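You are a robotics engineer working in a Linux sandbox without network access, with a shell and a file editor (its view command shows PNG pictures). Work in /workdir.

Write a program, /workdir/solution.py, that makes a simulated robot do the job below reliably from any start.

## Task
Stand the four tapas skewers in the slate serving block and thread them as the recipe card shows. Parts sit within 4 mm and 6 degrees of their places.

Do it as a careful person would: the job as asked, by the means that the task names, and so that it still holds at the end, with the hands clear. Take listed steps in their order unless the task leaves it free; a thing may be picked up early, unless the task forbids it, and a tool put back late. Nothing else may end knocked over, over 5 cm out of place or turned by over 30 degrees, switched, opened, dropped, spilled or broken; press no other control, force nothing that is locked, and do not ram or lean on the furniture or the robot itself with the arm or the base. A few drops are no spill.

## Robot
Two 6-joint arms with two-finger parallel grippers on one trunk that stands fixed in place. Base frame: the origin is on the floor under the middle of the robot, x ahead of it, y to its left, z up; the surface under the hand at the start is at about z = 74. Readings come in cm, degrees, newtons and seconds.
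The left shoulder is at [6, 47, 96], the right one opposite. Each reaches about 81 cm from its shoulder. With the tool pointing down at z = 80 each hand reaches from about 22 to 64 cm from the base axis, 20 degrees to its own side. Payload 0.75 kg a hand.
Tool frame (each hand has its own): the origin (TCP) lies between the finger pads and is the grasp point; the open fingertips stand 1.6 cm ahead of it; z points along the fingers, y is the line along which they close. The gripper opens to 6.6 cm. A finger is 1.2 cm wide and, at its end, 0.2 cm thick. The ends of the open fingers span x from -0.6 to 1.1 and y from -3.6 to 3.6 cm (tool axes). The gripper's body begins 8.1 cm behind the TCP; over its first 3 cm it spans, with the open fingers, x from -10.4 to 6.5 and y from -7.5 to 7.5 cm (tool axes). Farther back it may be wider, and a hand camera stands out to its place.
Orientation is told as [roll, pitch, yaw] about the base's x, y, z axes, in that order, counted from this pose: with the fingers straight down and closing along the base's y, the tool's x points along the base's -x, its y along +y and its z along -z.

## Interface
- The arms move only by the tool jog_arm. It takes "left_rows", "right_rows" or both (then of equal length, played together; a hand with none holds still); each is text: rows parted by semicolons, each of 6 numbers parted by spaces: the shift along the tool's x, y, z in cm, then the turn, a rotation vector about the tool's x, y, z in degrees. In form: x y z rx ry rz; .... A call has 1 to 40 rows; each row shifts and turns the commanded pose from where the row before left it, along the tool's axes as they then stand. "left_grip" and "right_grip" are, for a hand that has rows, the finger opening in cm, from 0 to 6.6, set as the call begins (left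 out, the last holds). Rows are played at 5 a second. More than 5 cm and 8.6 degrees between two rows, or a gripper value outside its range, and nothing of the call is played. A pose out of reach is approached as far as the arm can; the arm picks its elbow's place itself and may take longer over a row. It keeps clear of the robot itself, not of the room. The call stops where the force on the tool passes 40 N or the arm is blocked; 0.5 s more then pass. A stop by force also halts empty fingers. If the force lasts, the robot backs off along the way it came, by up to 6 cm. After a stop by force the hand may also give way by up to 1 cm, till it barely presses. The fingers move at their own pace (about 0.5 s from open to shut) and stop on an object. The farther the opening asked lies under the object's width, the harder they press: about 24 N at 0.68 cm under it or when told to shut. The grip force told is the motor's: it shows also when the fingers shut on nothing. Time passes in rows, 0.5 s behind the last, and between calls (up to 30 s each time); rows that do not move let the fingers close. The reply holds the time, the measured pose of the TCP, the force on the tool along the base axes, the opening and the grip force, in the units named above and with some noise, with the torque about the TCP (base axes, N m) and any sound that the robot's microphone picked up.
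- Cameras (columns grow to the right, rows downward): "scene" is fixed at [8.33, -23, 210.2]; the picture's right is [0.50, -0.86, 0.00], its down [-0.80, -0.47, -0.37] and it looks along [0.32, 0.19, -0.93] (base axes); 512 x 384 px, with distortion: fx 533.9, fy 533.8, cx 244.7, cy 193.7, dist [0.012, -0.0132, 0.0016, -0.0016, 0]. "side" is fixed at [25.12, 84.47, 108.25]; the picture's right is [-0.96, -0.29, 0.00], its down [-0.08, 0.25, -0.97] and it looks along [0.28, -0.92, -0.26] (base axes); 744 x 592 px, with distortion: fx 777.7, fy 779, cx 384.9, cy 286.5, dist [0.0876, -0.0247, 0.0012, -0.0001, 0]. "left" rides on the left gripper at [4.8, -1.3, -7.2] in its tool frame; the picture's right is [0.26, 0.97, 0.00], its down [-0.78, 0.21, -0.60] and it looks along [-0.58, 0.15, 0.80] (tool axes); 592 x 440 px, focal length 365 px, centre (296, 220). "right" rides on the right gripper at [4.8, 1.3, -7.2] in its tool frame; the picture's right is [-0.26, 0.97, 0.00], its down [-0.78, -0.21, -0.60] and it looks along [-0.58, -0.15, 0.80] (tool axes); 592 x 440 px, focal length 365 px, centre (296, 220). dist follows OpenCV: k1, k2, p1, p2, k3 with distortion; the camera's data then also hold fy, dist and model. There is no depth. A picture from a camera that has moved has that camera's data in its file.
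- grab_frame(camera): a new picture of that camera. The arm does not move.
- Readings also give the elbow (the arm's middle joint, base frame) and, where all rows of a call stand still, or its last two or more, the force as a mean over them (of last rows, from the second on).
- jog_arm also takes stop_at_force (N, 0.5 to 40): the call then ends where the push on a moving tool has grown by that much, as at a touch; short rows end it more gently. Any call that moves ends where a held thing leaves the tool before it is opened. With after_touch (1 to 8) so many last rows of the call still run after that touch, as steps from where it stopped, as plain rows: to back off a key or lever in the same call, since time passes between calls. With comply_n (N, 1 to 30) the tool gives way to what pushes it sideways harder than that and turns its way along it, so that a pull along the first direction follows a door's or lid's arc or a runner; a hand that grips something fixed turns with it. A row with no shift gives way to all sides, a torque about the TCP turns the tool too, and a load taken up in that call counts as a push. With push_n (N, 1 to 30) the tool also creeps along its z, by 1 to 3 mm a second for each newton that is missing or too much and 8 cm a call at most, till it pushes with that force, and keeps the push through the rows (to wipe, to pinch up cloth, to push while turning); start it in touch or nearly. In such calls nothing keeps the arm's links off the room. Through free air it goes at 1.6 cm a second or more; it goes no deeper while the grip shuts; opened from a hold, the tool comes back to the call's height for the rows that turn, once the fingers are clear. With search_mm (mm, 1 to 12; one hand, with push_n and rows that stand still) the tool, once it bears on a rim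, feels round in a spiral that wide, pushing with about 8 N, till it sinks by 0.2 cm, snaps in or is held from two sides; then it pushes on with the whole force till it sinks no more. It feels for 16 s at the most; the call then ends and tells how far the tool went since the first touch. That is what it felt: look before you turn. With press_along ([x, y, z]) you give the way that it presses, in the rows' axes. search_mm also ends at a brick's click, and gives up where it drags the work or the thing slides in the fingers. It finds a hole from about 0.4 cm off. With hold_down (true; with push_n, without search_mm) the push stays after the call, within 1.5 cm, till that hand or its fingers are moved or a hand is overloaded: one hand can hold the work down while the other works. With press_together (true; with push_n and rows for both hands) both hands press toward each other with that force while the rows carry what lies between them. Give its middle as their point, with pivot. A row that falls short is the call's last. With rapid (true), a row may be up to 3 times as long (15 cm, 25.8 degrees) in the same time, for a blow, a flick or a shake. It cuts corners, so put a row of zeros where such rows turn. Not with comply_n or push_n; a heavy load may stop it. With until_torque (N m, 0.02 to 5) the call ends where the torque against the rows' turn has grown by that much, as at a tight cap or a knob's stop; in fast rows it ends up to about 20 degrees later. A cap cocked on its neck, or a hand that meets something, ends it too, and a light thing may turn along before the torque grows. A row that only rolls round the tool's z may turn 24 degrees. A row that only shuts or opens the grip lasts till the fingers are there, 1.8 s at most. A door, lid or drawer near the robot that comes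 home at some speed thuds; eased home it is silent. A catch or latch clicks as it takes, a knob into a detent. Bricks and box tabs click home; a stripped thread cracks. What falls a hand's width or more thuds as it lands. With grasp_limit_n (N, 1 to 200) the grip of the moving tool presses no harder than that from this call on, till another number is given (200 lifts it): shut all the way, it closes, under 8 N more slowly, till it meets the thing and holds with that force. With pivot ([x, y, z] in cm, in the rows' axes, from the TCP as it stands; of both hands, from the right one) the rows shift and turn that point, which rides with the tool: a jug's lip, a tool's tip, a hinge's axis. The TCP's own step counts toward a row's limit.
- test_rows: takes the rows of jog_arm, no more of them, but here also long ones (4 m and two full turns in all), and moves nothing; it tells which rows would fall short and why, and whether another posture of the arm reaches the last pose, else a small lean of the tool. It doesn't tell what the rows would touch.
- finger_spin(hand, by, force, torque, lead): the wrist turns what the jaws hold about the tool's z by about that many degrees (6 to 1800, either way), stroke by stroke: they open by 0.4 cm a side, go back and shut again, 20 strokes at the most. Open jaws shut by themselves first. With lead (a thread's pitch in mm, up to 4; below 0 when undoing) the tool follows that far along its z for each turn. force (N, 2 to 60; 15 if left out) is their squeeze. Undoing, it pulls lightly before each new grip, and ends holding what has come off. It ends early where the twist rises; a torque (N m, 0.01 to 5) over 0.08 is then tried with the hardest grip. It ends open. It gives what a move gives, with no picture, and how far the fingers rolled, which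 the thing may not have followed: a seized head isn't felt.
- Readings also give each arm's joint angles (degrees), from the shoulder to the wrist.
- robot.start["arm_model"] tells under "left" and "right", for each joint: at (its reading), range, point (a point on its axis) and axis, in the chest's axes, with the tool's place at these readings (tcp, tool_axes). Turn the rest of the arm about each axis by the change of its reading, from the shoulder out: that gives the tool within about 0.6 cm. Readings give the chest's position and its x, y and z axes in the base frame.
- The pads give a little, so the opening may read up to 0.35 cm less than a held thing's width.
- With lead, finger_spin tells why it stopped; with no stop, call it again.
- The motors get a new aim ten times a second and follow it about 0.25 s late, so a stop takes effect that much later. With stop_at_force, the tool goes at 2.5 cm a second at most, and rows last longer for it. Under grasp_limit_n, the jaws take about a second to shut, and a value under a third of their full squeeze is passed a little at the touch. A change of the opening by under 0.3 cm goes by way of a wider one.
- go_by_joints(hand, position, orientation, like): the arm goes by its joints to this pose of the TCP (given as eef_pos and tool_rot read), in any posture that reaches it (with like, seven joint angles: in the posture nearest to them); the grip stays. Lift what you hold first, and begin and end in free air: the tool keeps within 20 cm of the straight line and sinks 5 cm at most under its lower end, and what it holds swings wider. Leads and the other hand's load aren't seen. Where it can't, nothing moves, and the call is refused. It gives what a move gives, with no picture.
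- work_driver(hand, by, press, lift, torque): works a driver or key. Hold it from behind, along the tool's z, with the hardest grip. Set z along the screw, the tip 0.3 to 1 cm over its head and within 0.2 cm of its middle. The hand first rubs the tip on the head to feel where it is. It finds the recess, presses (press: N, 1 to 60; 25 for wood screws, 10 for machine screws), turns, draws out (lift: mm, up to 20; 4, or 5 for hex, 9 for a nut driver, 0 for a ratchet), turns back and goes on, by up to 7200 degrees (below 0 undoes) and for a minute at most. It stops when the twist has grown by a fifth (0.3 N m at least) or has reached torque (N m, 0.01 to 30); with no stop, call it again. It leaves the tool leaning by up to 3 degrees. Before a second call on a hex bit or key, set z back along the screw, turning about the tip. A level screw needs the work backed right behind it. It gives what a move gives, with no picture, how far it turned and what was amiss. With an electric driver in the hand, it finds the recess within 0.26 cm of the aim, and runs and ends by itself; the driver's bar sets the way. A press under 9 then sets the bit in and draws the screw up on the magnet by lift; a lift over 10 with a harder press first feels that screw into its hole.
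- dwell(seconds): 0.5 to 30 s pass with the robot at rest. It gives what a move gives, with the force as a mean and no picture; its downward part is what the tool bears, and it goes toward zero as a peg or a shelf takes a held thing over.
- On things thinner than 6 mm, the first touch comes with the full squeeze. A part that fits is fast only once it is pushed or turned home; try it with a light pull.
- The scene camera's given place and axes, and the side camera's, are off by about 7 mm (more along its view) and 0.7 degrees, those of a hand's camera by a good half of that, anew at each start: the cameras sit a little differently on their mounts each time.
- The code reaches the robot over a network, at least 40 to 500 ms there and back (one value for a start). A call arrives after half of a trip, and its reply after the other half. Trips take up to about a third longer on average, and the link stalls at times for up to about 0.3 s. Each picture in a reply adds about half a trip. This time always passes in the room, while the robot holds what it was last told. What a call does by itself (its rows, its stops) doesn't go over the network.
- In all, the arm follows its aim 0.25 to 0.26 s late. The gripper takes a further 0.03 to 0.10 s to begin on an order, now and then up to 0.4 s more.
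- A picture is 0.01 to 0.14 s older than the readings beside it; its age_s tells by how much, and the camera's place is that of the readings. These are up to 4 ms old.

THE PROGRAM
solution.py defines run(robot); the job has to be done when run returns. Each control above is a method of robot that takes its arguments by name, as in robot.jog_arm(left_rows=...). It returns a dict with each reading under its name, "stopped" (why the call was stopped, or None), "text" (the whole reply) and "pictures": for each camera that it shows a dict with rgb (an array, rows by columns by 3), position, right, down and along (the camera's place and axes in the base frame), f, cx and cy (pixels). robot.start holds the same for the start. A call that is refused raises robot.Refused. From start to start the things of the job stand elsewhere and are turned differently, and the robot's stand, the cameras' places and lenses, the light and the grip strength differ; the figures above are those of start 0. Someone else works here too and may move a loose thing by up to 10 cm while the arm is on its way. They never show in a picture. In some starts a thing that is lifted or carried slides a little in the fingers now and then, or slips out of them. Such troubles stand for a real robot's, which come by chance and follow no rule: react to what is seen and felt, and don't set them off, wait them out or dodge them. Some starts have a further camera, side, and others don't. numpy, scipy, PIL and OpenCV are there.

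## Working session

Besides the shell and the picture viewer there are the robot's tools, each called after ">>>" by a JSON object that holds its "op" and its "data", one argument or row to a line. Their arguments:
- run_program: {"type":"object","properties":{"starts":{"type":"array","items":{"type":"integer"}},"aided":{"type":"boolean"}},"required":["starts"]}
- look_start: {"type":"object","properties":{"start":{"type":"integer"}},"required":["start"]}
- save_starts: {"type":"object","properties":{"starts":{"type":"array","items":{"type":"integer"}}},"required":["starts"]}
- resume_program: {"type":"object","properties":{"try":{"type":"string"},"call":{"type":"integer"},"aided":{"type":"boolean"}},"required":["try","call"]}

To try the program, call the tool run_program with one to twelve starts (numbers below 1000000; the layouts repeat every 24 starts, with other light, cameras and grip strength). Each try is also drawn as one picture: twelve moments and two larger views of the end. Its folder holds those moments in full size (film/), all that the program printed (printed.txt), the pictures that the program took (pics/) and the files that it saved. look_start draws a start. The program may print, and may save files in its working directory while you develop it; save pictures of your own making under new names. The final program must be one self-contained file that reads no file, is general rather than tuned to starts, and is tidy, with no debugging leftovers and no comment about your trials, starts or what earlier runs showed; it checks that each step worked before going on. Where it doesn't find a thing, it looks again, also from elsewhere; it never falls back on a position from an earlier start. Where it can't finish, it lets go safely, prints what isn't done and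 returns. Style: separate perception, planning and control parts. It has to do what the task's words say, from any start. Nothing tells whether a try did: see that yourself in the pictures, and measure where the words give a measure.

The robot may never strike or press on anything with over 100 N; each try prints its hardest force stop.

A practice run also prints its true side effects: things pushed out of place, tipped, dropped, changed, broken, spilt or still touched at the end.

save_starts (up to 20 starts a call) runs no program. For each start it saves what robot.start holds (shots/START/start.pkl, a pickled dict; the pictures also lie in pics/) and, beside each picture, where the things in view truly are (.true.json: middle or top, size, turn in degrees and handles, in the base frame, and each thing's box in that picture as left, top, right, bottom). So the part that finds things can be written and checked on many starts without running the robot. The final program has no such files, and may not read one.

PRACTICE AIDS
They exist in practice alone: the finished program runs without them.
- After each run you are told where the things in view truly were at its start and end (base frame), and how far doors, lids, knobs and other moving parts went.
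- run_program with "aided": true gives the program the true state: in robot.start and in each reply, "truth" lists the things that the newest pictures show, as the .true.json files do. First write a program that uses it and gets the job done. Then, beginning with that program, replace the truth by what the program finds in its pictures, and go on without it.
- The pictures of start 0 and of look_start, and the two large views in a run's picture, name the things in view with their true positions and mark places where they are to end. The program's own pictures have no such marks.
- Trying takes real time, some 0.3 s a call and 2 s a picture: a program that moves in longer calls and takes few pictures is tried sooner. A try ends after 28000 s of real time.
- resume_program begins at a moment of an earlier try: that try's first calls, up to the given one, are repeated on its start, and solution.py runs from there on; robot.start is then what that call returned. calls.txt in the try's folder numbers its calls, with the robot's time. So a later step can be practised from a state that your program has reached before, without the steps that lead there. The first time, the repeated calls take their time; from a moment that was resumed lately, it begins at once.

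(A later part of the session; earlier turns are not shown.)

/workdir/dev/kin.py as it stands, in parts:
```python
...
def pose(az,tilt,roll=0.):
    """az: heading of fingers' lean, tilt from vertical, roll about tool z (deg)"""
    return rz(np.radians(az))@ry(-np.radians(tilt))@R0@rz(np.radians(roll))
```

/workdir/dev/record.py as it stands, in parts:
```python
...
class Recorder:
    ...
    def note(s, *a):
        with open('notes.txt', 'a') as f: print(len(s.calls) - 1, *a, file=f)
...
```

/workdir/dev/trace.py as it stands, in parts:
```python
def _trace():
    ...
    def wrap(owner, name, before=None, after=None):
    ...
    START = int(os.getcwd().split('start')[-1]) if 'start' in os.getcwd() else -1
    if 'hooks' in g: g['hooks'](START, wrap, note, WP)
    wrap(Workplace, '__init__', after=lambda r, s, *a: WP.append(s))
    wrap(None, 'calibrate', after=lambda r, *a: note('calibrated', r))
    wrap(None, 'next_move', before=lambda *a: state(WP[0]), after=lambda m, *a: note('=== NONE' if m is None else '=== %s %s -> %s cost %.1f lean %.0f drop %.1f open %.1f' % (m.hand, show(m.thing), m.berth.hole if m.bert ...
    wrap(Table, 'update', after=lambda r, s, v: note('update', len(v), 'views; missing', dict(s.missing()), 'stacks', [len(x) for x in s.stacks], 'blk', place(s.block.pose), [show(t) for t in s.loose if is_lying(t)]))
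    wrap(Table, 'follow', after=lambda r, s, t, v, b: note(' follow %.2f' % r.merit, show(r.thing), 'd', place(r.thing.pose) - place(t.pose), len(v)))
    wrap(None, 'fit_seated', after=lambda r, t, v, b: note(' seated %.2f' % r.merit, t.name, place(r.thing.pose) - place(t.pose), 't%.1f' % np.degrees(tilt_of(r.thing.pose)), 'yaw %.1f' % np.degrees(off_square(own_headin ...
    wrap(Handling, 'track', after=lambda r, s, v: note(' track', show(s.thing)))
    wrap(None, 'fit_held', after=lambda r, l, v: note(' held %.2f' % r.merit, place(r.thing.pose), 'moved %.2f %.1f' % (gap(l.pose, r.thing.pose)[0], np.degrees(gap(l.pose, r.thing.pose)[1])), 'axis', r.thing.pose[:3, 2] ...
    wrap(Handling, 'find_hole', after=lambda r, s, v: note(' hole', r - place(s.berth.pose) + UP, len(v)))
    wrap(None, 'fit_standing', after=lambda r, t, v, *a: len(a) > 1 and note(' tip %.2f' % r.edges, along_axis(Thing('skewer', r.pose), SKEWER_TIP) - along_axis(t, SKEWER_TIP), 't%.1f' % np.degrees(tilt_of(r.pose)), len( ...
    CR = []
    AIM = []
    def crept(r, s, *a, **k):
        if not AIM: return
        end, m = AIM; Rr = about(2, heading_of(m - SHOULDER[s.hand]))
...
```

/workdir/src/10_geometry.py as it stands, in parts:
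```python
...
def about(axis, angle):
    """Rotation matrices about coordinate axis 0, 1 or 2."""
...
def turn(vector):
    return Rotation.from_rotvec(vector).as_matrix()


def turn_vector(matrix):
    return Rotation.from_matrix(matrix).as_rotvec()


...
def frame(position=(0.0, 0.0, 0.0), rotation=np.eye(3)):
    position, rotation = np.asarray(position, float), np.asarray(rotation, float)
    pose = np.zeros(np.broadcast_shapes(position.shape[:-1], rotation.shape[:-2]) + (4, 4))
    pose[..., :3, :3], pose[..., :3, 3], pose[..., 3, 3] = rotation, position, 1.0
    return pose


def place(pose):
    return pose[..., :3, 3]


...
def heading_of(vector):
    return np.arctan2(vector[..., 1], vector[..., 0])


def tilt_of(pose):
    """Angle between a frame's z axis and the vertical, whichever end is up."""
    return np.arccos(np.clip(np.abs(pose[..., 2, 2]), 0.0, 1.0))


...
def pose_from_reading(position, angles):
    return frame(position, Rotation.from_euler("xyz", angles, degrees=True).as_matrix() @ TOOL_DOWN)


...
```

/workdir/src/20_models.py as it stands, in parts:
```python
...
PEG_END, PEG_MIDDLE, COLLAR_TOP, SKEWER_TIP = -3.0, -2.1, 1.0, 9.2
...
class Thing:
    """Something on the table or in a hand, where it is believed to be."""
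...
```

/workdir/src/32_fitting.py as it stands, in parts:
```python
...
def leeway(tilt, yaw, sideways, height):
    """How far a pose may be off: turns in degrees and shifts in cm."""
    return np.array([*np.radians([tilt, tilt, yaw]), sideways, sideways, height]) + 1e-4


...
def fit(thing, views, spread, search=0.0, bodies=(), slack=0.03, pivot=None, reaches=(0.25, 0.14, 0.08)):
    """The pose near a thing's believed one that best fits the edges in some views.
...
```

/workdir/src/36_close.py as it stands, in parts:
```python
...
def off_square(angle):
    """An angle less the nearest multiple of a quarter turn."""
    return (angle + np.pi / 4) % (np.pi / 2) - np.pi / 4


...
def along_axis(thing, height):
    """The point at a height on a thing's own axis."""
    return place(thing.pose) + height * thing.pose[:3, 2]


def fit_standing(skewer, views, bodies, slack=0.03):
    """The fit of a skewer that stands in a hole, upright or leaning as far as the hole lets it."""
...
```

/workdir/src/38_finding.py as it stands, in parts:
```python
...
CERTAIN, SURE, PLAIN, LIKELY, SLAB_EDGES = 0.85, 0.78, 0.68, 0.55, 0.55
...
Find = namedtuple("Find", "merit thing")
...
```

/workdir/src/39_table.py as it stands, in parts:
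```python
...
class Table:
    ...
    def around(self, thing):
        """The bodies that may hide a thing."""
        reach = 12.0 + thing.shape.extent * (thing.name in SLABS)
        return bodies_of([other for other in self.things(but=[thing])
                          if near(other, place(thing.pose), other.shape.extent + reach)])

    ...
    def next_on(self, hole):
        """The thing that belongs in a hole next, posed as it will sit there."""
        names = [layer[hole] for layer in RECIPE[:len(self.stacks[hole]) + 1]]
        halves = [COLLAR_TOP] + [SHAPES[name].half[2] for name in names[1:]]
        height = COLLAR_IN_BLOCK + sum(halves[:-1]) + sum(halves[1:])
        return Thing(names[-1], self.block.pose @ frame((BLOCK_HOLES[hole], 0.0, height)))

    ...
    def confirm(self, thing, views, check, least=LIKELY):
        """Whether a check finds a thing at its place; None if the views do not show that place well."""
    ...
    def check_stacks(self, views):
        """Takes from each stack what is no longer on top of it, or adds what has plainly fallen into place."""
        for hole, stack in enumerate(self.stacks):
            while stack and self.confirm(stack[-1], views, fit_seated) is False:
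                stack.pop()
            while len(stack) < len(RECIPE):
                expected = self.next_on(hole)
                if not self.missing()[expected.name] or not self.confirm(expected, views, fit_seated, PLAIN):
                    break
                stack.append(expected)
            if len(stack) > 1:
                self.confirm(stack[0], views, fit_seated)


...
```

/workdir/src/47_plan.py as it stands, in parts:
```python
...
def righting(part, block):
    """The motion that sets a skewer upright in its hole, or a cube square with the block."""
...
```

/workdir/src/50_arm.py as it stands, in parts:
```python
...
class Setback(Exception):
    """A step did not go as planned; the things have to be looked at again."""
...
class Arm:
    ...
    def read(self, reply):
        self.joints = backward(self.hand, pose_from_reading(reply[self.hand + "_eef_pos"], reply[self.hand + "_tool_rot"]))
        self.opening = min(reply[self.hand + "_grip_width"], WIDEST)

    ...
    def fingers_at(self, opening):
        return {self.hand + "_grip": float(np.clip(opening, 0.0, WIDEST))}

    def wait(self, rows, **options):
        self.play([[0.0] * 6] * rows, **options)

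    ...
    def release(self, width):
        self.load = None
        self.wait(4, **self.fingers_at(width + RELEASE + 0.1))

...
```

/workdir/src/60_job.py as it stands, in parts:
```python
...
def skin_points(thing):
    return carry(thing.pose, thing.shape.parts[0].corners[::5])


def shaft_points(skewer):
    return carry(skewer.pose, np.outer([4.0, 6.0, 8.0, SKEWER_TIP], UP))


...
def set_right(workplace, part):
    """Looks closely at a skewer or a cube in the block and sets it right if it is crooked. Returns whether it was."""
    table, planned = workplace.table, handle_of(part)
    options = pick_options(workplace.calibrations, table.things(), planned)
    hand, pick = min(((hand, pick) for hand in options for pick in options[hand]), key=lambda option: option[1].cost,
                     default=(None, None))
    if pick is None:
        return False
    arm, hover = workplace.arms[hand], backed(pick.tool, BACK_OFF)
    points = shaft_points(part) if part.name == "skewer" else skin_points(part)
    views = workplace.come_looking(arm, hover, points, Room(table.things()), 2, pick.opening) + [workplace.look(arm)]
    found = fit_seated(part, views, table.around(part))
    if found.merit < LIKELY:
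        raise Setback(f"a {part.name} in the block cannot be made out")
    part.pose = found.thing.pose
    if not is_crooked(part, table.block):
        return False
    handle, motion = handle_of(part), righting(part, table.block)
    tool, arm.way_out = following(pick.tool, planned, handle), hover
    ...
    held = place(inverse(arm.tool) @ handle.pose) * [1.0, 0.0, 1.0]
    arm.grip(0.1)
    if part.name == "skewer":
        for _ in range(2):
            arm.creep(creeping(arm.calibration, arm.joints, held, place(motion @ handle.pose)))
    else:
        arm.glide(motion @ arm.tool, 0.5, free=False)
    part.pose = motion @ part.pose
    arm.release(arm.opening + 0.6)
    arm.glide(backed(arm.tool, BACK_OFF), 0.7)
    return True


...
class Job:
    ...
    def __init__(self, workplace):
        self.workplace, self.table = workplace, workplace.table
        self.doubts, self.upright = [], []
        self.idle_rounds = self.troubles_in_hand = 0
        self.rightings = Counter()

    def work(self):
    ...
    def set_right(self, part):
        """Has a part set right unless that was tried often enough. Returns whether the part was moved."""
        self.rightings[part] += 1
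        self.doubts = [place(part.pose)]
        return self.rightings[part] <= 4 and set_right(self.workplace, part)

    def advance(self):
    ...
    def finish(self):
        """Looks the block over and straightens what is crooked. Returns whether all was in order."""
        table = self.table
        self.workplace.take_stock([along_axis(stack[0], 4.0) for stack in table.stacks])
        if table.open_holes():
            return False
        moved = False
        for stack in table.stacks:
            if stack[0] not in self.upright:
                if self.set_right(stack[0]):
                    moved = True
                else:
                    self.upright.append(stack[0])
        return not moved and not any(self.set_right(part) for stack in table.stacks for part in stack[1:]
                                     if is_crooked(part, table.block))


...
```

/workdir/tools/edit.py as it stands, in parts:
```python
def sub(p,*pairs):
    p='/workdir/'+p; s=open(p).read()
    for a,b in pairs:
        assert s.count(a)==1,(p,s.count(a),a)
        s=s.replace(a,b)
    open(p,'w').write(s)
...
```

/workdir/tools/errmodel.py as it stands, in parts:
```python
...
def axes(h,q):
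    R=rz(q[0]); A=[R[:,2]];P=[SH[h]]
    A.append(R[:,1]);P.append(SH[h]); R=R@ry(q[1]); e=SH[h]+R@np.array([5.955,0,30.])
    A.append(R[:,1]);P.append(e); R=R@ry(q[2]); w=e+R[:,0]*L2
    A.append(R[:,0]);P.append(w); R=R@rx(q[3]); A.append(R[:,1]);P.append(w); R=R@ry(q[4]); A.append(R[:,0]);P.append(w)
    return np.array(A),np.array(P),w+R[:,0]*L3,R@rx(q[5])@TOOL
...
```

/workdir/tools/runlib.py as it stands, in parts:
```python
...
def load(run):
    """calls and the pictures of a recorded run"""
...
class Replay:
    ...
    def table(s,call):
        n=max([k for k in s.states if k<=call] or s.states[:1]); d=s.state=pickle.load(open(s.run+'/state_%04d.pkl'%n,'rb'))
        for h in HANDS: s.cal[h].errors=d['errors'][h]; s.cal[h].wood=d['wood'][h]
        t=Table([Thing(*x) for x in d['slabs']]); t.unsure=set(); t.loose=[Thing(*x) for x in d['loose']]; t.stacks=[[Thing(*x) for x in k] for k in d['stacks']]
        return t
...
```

```bash
cd /workdir; ls dev; cat dev/hooks*.py 2>/dev/null | head -80; cat tools/edit.py; cat tools/build.py; grep -n "is_crooked\|fit_seated\|CROOKED" src/*.py
```

```text
base0.py
base1.py
exp1.py
exp2.py
exp3.py
exp4.py
hooks.py
kin.py
limit.py
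record.py
trace.py


SKEWER_DROPS = {4, 9, 12}
def hooks(start, wrap, note, WP):
    if start in SKEWER_DROPS:
        def work(job):
            W = job.workplace; T = job.table
            for k in range(4):
                m = next_move(W.calibrations, T); h = Handling(W, m); h.fetch(); arm = h.arm
                path = route(arm.calibration, m.berth.room, arm.tool, arm.carrying(m.way.pose, m.berth.entry + 2), arm.opening, arm.load)
                arm.way_out = None; arm.travel(path[:max(3, int(len(path) * (0.25, 0.5, 0.7, 0.9)[k]))]); note('DROP at', place(arm.tool))
                if k == 0: arm.wait(1, **arm.fingers_at(arm.opening + 0.5)); arm.wait(3, **arm.fingers_at(0.0)); note('width', arm.opening); W.look(arm)
                arm.release(2.0); T.held = None; W.withdraw(arm)
            note('SURVEY'); W.survey_all(); note('SURVEY'); W.survey_all(); next_move(W.calibrations, T)
        Job.work = work
def sub(p,*pairs):
    p='/workdir/'+p; s=open(p).read()
    for a,b in pairs:
        assert s.count(a)==1,(p,s.count(a),a)
        s=s.replace(a,b)
    open(p,'w').write(s)
def cut(p,first,last,new):
    """replace from the text first up to (not including) the text last"""
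    p='/workdir/'+p; s=open(p).read(); i=s.index(first); j=s.index(last,i+1) if last else len(s)
    open(p,'w').write(s[:i]+new+s[j:])
import glob,sys
def source(extra=(),upto='99'):
    fs=[f for f in sorted(glob.glob('/workdir/src/*.py')) if f.split('/')[-1][:2]<=upto]
    return ''.join(open(f).read() for f in fs+list(extra))
if __name__=='__main__':
    open('/workdir/solution.py','w').write(source(sys.argv[1:]))
src/36_close.py:72:def fit_seated(thing, views, bodies):
src/38_finding.py:336:            finds.append(fit_seated(skewer, best_views(views, skewer, bodies_of(things)), bodies_of(things)))
src/39_table.py:118:            finds += [fit_seated(guess, views, bodies) for guess in (thing, Thing(thing.name, found.pose))]
src/39_table.py:124:            while stack and self.confirm(stack[-1], views, fit_seated) is False:
src/39_table.py:128:                if not self.missing()[expected.name] or not self.confirm(expected, views, fit_seated, PLAIN):
src/39_table.py:132:                self.confirm(stack[0], views, fit_seated)
src/47_plan.py:10:CROOKED = {"skewer": np.radians(2.2), "manchego": np.radians(3.5)}
src/47_plan.py:75:def is_crooked(part, block):
src/47_plan.py:76:    return part.name in CROOKED and np.linalg.norm(turn_vector(axes(righting(part, block)))) > CROOKED[part.name]
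src/60_job.py:268:                if len(stack) > 1 and self.table.confirm(stack[-1], views, fit_seated) is False:
src/60_job.py:298:        leans = is_crooked(skewer, self.table.block)
src/60_job.py:342:        check = self.table.follow if self.berth.hole is None else fit_seated
src/60_job.py:369:    found = fit_seated(part, views, table.around(part))
src/60_job.py:373:    if not is_crooked(part, table.block):
src/60_job.py:450:                if len(stack) > 1 and is_crooked(stack[-1], table.block) and self.set_right(stack[-1]):
src/60_job.py:505:                                     if is_crooked(part, table.block))
src/60_job.py:528:                  + [f"the {part.name} is crooked" for part in stack if is_crooked(part, table.block)])
```

```bash
cd /workdir; cat tools/runlib.py | head -70; cat > tools/_a.py <<'E'
from runlib import *
import pickle,glob
for run,a,b in (('032_start72001',423,433),('032_start72001',760,770)):
    C=pickle.load(open(f'/workdir/runs/{run}/calls.pkl','rb'))
    st=pickle.load(open(f'/workdir/runs/{run}/state_0418.pkl','rb'))
    prev=None
    for i in range(a,b):
        n,kw,r=C[i]
        if 'right_eef_pos' not in r: print(i,n); continue
        T=pose_from_reading(r['right_eef_pos'],r['right_tool_rot'])
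        print(i,n,np.round(place(T),2),'yhead %.1f'%np.degrees(heading_of(T[:3,1])),'bank %.1f'%np.degrees(np.arcsin(T[2,1])),'tilt %.1f'%np.degrees(np.arccos(-T[2,2])),r['right_grip_width'],r['right_grip_force'],r['right_force'])
E
./py tools/_a.py
```

```text
from lib import *
def load(run):
    """calls and the pictures of a recorded run"""
    C=pickle.load(open(run+'/calls.pkl','rb'))
    files=[f for f in sorted(glob.glob(run+'/pics/*.png'),key=lambda f:int(f.split('/')[-1].split('_')[0])) if '/000_' not in f]
    P=[]; last=C[0][2]
    for k,(n,kw,r) in enumerate(C):
        if k==0 or isinstance(r,str): continue
        if 'left_eef_pos' in r: last=r
        if n=='grab_frame':
            c=kw['camera']; P.append(dict(call=k,cam=c,meta=r['pictures'][c],file=files[len(P)] if len(P)<len(files) else None,r=last,truth=r.get('truth')))
            assert P[-1]['file'] is None or c in P[-1]['file'],(P[-1]['file'],c)
    return C,P
def joints_of(h,r): return backward(h,pose_from_reading(r[h+'_eef_pos'],r[h+'_tool_rot']))
def mkview(cal,p): h=p['cam']; return cal[h].view(picture(p),joints_of(h,p['r']),min(6.6,p['r'][h+'_grip_width']))
def calibrated(run,verbose=True):
    s=int(run.split('start')[1])
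    if os.path.exists(run+'/calls.pkl'):
        C,P=load(run); st=C[0][2]; sel={h:[p for p in P if p['cam']==h][1:9] for h in HANDS}
    else:
        st=start(s); P=oldrun(run); sel={h:[p for p in P if p['cam']==h and p['tag'] in ('cal','')][:12] for h in HANDS}
    cal={h:Calibration(h,inverse(pose_from_reading(st[h+'_eef_pos'],st[h+'_tool_rot']))@camera_pose(st['pictures'][h]),View(start(0)['pictures'][h])) for h in HANDS}
    views={h:[mkview(cal,p) for p in sel[h]] for h in HANDS}
    T=truethings(truth(s%24)); b=[x for x in T if x.name=='block'][0]; true=b.pose.copy(); t=time.time()
    q=calibrate(cal,b,views); off=b.pose@inverse(true)
    if verbose:
        print(run,q,'blk err',twist_of(inverse(true)@b.pose),'%.1f s'%(time.time()-t))
        for h in HANDS: e=cal[h].errors; print('  ',np.degrees(e[:6]),np.degrees(e[6:10]),e[10:13],np.degrees(e[13:16]),e[16:])
    for x in T:
        if x is not b: x.pose=off@x.pose
    return cal,b,T,P,off
def surveyed(run):
    cal,b,T,P,off=calibrated(run,False); V=[]
    for p in P:
        if p['cam'] in HANDS:
            v=mkview(cal,p); o=[h for h in HANDS if h!=p['cam']][0]; v.screens+=arm_bodies(o,joints_of(o,p['r']),6.6); V.append(v)
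    p=P[0]; sc=View(picture(p)); sc.screens=[x for h in HANDS for x in arm_bodies(h,joints_of(h,p['r']),6.6)]; sc.wood=table_tone([sc])
    return cal,b,T,V,sc
RUNS=[f'runs/010_start{s}' for s in (1,2,6,11,13,14,15,16,19,21,22,23)]
class Replay:
    def __init__(s,run):
        s.run=run='/workdir/runs/'+run; s.C,s.P=load(run); st=s.C[0][2]; s.by={p['call']:p for p in s.P}
        s.cal={h:Calibration(h,inverse(pose_from_reading(st[h+'_eef_pos'],st[h+'_tool_rot']))@camera_pose(st['pictures'][h]),View(dict(st['pictures'][h],rgb=np.zeros((440,592,3),np.uint8)))) for h in HANDS}
        s.states=sorted(int(f[-8:-4]) for f in glob.glob(run+'/state_*.pkl')); s.table(0)
    def table(s,call):
        n=max([k for k in s.states if k<=call] or s.states[:1]); d=s.state=pickle.load(open(s.run+'/state_%04d.pkl'%n,'rb'))
        for h in HANDS: s.cal[h].errors=d['errors'][h]; s.cal[h].wood=d['wood'][h]
        t=Table([Thing(*x) for x in d['slabs']]); t.unsure=set(); t.loose=[Thing(*x) for x in d['loose']]; t.stacks=[[Thing(*x) for x in k] for k in d['stacks']]
        return t
    def view(s,call): return mkview(s.cal,s.by[call])
    def pics(s,a,b): return [k for k in s.by if a<=k<=b]
    def show(s,calls,name,cols=3,z=0.7):
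        ims=[]
        for k in calls:
            im=cv2.resize(cv2.imread(s.by[k]['file']),(int(592*z),int(440*z)),interpolation=cv2.INTER_AREA); cv2.putText(im,str(k),(4,16),0,.6,(0,255,255),2); ims.append(im)
        grid(ims,name,cols)
def grid(ims,name,cols=3):
    ims=list(ims)+[np.zeros_like(ims[0])]*(-len(ims)%cols)
    cv2.imwrite('/workdir/view/'+name+'.png',np.vstack([np.hstack(ims[i:i+cols]) for i in range(0,len(ims),cols)]))
def commands(C):
    """per jog call: dict(call,hand,cmds (rows x6), q0, q1, t0,t1, force)"""
    cmd={h:None for h in HANDS}; out=[]; last=C[0][2]
    for k,(n,kw,r) in enumerate(C):
        if k==0 or isinstance(r,str) or 'left_eef_pos' not in r: continue
        if n=='go_by_joints': cmd[kw['hand']]=pose_from_reading(kw['position'],kw['orientation'])
        if n=='jog_arm':
            h='left' if 'left_rows' in kw else 'right'
            if cmd[h] is not None:
                before=backward(h,cmd[h]); P=[]
                for row in kw[h+'_rows'].split(';'):
423 jog_arm [62.96 -8.62 88.22] yhead 125.9 bank 2.4 tilt 44.2 3.0 0.1 [-1.5, -0.9, 1.0]
424 grab_frame
425 jog_arm [65.39 -6.8  85.82] yhead 126.6 bank 2.3 tilt 44.8 3.0 0.1 [-6.1, -4.9, 0.8]
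426 jog_arm [66.14 -6.31 84.24] yhead 126.4 bank 2.5 tilt 44.4 3.0 0.1 [-6.8, -4.5, -0.1]
427 jog_arm [66.51 -5.66 83.42] yhead 127.2 bank 2.2 tilt 44.0 3.0 0.1 [-7.2, -4.7, 0.6]
428 jog_arm [66.52 -5.58 83.38] yhead 127.2 bank 2.4 tilt 44.1 2.01 18.0 [0.2, -1.1, 1.3]
429 jog_arm [66.61 -5.35 84.25] yhead 122.8 bank 2.6 tilt 44.5 2.01 18.1 [-3.2, -2.1, -0.4]
430 jog_arm [66.58 -5.33 83.99] yhead 122.7 bank 2.4 tilt 44.5 3.62 0.1 [6.8, 4.6, -1.0]
431 jog_arm [62.62 -8.   89.32] yhead 122.6 bank 2.1 tilt 44.6 3.62 0.1 [6.3, 5.2, -1.8]
432 jog_arm [62.62 -8.   89.35] yhead 122.6 bank 2.1 tilt 44.6 3.62 0.0 [5.3, 4.3, -1.0]
760 jog_arm [63.11 -8.86 88.7 ] yhead 122.1 bank 10.6 tilt 45.4 3.1 0.1 [0.1, 0.4, 2.1]
761 grab_frame
762 jog_arm [65.57 -6.98 84.79] yhead 121.9 bank 10.3 tilt 44.6 3.1 0.0 [-6.3, -2.8, 0.7]
763 jog_arm [66.3  -6.15 84.41] yhead 122.2 bank 10.6 tilt 45.0 3.1 0.0 [-5.6, -4.4, 1.5]
764 jog_arm [66.87 -5.53 83.7 ] yhead 122.7 bank 10.5 tilt 45.4 3.1 0.0 [1.5, 1.1, 1.4]
765 jog_arm [66.86 -5.52 83.71] yhead 122.3 bank 10.6 tilt 45.3 1.99 18.1 [-4.7, -2.8, 2.1]
766 jog_arm [66.93 -5.38 84.12] yhead 119.0 bank 10.7 tilt 45.4 1.99 17.6 [7.3, 4.3, -3.0]
767 jog_arm [66.89 -5.36 84.28] yhead 118.9 bank 10.8 tilt 45.6 3.6 0.0 [10.7, 6.0, -2.2]
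768 jog_arm [63.17 -8.21 89.72] yhead 118.7 bank 10.8 tilt 46.2 3.6 0.0 [6.8, 4.4, -1.5]
769 jog_arm [63.17 -8.21 89.75] yhead 118.7 bank 10.8 tilt 46.2 3.6 0.0 [6.5, 4.7, -2.0]
```

```bash
cd /workdir; cat > tools/_e.py <<'E'
from edit import *
sub('src/36_close.py',
('''def fit_seated(thing, views, bodies):
    """The find of a thing that should sit in a hole or on a skewer, a cube at whichever turn."""
    if thing.name == "skewer":
        best = fit_standing(thing, views, bodies)
    else:
        turns = np.radians(np.arange(0.0, 90.0, 15.0 if thing.name == "manchego" else 90.0))
        spread = leeway(2.5, 8.0 * (thing.name == "manchego"), 0.35, 0.12)
        best = max((fit(Thing(thing.name, thing.pose @ frame(rotation=about(2, angle))), views, spread, search, bodies)
                    for angle in turns for search in (0.3, 0.8)), key=lambda found: found.edges)
    return Find(best.edges * min(1.0, 0.5 + best.colour / 0.2), Thing(thing.name, best.pose))
''','''def fit_threaded(piece, views, bodies):
    """The fit of a piece that sits on a skewer, a cube at whichever turn."""
    turns = np.radians(np.arange(0.0, 90.0, 15.0 if piece.name == "manchego" else 90.0))
    spread = leeway(2.5, 8.0 * (piece.name == "manchego"), 0.35, 0.12)
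    return max((fit(Thing(piece.name, piece.pose @ frame(rotation=about(2, angle))), views, spread, search, bodies)
                for angle in turns for search in (0.3, 0.8)), key=lambda found: found.edges)


def fit_seated(thing, views, bodies):
    """The find of a thing that should sit in a hole or on a skewer."""
    found = (fit_standing if thing.name == "skewer" else fit_threaded)(thing, views, bodies)
    return Find(found.edges * min(1.0, 0.5 + found.colour / 0.2), Thing(thing.name, found.pose))
'''))
sub('src/39_table.py',
('''            if len(stack) > 1:
                self.confirm(stack[0], views, fit_seated)
''','''            for part in stack[:-1]:
                if part.name in ("skewer", "manchego"):
                    self.confirm(part, views, fit_seated)
'''))
sub('src/47_plan.py',
('''CROOKED = {"skewer": np.radians(2.2), "manchego": np.radians(3.5)}
''','''# By how many degrees a skewer may lean and a cube be turned: while on top, and once covered and harder to get at.
CROOKED = {"skewer": (2.2, 2.2), "manchego": (3.5, 4.8)}
'''),
('''def is_crooked(part, block):
    return part.name in CROOKED and np.linalg.norm(turn_vector(axes(righting(part, block)))) > CROOKED[part.name]
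''','''def is_crooked(part, table):
    if part.name not in CROOKED:
        return False
    allowed = CROOKED[part.name][any(part in stack[:-1] for stack in table.stacks)]
    return np.linalg.norm(turn_vector(axes(righting(part, table.block)))) > np.radians(allowed)
'''))
sub('src/60_job.py',
('leans = is_crooked(skewer, self.table.block)','leans = is_crooked(skewer, self.table)'),
('''    points = shaft_points(part) if part.name == "skewer" else skin_points(part)
''','''    points, fitting = (shaft_points(part), fit_standing) if part.name == "skewer" else (skin_points(part), fit_threaded)
'''),
('''    found = fit_seated(part, views, table.around(part))
    if found.merit < LIKELY:
        raise Setback(f"a {part.name} in the block cannot be made out")
    part.pose = found.thing.pose
    if not is_crooked(part, table.block):
''','''    found = fitting(part, views, table.around(part))
    if found.edges < LIKELY:
        raise Setback(f"a {part.name} in the block cannot be made out")
    part.pose = found.pose
    if not is_crooked(part, table):
'''),
('''    arm.release(arm.opening + 0.6)
''','''    arm.wait(4, **arm.fingers_at(pick.opening))
'''),
('''        self.doubts, self.upright = [], []
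        self.idle_rounds = self.troubles_in_hand = 0
        self.rightings = Counter()
''','''        self.doubts, self.rightings = [], Counter()
        self.idle_rounds = self.troubles_in_hand = 0
'''),
('is_crooked(stack[-1], table.block) and','is_crooked(stack[-1], table) and'),
('''        self.rightings[part] += 1
        self.doubts = [place(part.pose)]
        return self.rightings[part] <= 4 and set_right(self.workplace, part)
''','''        if self.rightings[part] >= 4:
            return False
        self.rightings[part] += 1
        self.doubts = [place(part.pose)]
        moved = set_right(self.workplace, part)
        self.rightings[part] -= not moved
        return moved
'''),
('''            self.upright = []
''',''),
('''        moved = False
        for stack in table.stacks:
            if stack[0] not in self.upright:
                if self.set_right(stack[0]):
                    moved = True
                else:
                    self.upright.append(stack[0])
        return not moved and not any(self.set_right(part) for stack in table.stacks for part in stack[1:]
                                     if is_crooked(part, table.block))
''','''        cubes = [part for stack in table.stacks for part in stack[1:] if is_crooked(part, table)]
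        moved = [self.set_right(part) for part in cubes + [stack[0] for stack in table.stacks]]
        return not any(moved)
'''),
('if is_crooked(part, table.block)])','if is_crooked(part, table)])'))
E
(cd tools && python3 _e.py) && grep -n "is_crooked\|upright" src/*.py; sed -n 1,40p src/38_finding.py; grep -n "class Thing" -A16 src/20_models.py
```

```text
src/36_close.py:61:    """The fit of a skewer that stands in a hole, upright or leaning as far as the hole lets it."""
src/47_plan.py:39:    """Berths at a spot: upright if the thing can stand, and lying in various directions if it cannot or lies."""
src/47_plan.py:68:    """The motion that sets a skewer upright in its hole, or a cube square with the block."""
src/47_plan.py:76:def is_crooked(part, table):
src/60_job.py:292:        """Where a skewer's tip is, as the newest views show it, and where it would be with the skewer upright."""
src/60_job.py:298:        leans = is_crooked(skewer, self.table)
src/60_job.py:326:        """Takes the load down as far as the hand can follow it, drawing a leaning skewer upright on the way."""
src/60_job.py:373:    if not is_crooked(part, table):
src/60_job.py:449:                if len(stack) > 1 and is_crooked(stack[-1], table) and self.set_right(stack[-1]):
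src/60_job.py:499:        cubes = [part for stack in table.stacks for part in stack[1:] if is_crooked(part, table)]
src/60_job.py:524:                  + [f"the {part.name} is crooked" for part in stack if is_crooked(part, table)])


# =============================================================================
# Perception: finding things on the table
# =============================================================================

CELL = 0.5
GRID = np.stack(np.meshgrid(np.arange(16.0, 92.0, CELL), np.arange(-76.0, 70.0, CELL), [0.0], indexing="ij"), -1)[:, :, 0]
CERTAIN, SURE, PLAIN, LIKELY, SLAB_EDGES = 0.85, 0.78, 0.68, 0.55, 0.55


def on_worktop(spots, margin=0.0):
    return np.all(np.abs(spots[..., :2] - [49.6, -6.0]) < np.subtract([32.4, 66.0], margin), -1)


def mosaic(views, heights, measure, bodies=()):
    """Maps of the table at given heights: the mean of some measures over the views that show a cell."""
    points = (GRID + np.multiply.outer(heights, UP)).reshape(-1, 3)
    total, maps = np.zeros(len(points)), 0.0
    for view in views:
        seen = view.shows(points, bodies, 0.3)
        sight = place(view.pose) - points[seen]
        weight = sight[:, 2] ** 2 / np.sum(sight * sight, 1)
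        values = np.array(measure(view, view.project(points[seen])))
        maps = maps + np.zeros((len(values), len(points)))
        total[seen] += weight
        maps[:, seen] += weight * values
    return (maps / (total + 0.1)).reshape((-1,) + GRID.shape[:2]).astype(np.float32)


def colours(*names):
    def measure(view, pixels):
        tone = view.tone(pixels)
        return [likeness(tone, name) for name in names]
    return measure


def dark_spots(view, pixels):
    """A measure that shows pale things on a pale board by their bore or their shade."""
    light, strength = tones(view.rgb)[..., 0], []
118:class Thing:
119-    """Something on the table or in a hand, where it is believed to be."""
120-
121-    def __init__(self, name, pose):
122-        self.name, self.shape, self.pose = name, SHAPES[name], pose
123-        self.put_aside, self.failed_picks = False, []
124-
125-    def bodies(self):
126-        return [(part, self.pose) for part in self.shape.parts]
127-
128-
129-# The finger on the tool's +y side, with y counted from its pad at the tip.
130-FINGER = np.array([[0.8, 0.0, 1.66], [-0.17, 0.0, 1.66], [0.8, 0.22, 1.66], [-0.17, 0.22, 1.66],
131-                   [1.9, 0.55, -4.0], [-2.2, 0.55, -4.0], [1.9, 2.62, -4.0], [-2.2, 2.62, -4.0]])
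132-FINGER_ROOT = np.concatenate([box_corners((-2.45, 2.45), (0.8, 2.6), (-8.1, -4.25)),
133-                              box_corners((-2.1, 2.1), (3.0,), (-8.1, -4.4))])
134-# Stretches of the finger's outline as its hand's camera sees it, and the way that is outward there.
```

```bash
cd /workdir; cat > dev/hooks.py <<'E'


COVERED, ONTOP, LEAN = {84001, 84005, 84010}, {84002, 84015, 84012}, {84000, 84008, 84025}
def hooks(start, wrap, note, WP):
    g = globals()
    if start in COVERED | ONTOP:
        inner = g['hole_berth']
        def hole_berth(table, hole, but=None):
            b = inner(table, hole, but)
            if table.next_on(hole).name == 'manchego':
                b = b._replace(pose=b.pose @ frame(rotation=about(2, np.radians(8.0 if hole else -8.0))))
            return b
        g['hole_berth'] = hole_berth
        print('TEST: cubes are put on 8 degrees askew')
    if start in COVERED:
        CROOKED['manchego'] = (30.0, 4.8)
    if start in LEAN:
        done = []
        def spoil(job):
            if done: return
            done.append(1); print('TEST: two skewers are pushed over by 5 degrees')
            keep = g['is_crooked'], g['righting']
            for hole, axis in ((0, 0), (2, 1)):
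                def righting(part, block):
                    pivot = along_axis(part, PEG_MIDDLE)
                    return frame(pivot, about(axis, np.radians(5.0))) @ frame(-pivot)
                g['is_crooked'], g['righting'] = (lambda *a: True), righting
                try: g['set_right'](job.workplace, job.table.stacks[hole][0])
                finally: g['is_crooked'], g['righting'] = keep
            note('SPOILT')
        wrap(Job, 'finish', before=spoil)
E
python3 - <<'E'
p='/workdir/dev/trace.py'; s=open(p).read()
a="    wrap(Handling, 'track',"
b='''    RIGHT = []
    for name in ('fit_standing', 'fit_threaded'):
        wrap(None, name, after=lambda r, t, v, *a: RIGHT and note(' close %.2f colour %.2f' % (r.edges, r.colour), t.name, 't%.1f' % np.degrees(tilt_of(r.pose)), 'yaw %.1f' % np.degrees(off_square(heading_of(r.pose[:3, 0]) - heading_of(WP[0].table.block.pose[:3, 0]))) if t.name == 'manchego' else '', RIGHT.clear() or ''))
    wrap(None, 'set_right', before=lambda *a: RIGHT.append(1), after=lambda *a: RIGHT.clear())
'''
assert s.count(a)==1
if 'RIGHT = []' not in s: open(p,'w').write(s.replace(a,b+a))
E
python3 tools/build.py dev/record.py dev/hooks.py dev/trace.py && ./py -c "import solution; print('ok')"; cat > tools/_a.py <<'E'
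from runlib import *
R=Replay('032_start72001'); T=R.table(755)
for s in T.stacks:
    print([(p.name,bool(is_crooked(p,T))) for p in s])
T=R.table(418)
for s in T.stacks:
    print([(p.name,bool(is_crooked(p,T))) for p in s])
E
./py tools/_a.py
```

```text
ok
[('skewer', False), ('chorizo', False), ('manchego', False), ('olive', False)]
[('skewer', False), ('gherkin', False), ('onion', False), ('tomato', False)]
[('skewer', False), ('chorizo', False), ('manchego', False), ('olive', False)]
[('skewer', False), ('gherkin', False), ('onion', False), ('tomato', False)]
[('skewer', False), ('chorizo', False), ('manchego', True)]
[('skewer', False), ('gherkin', False)]
[('skewer', False), ('chorizo', False)]
[('skewer', False), ('gherkin', False)]
```

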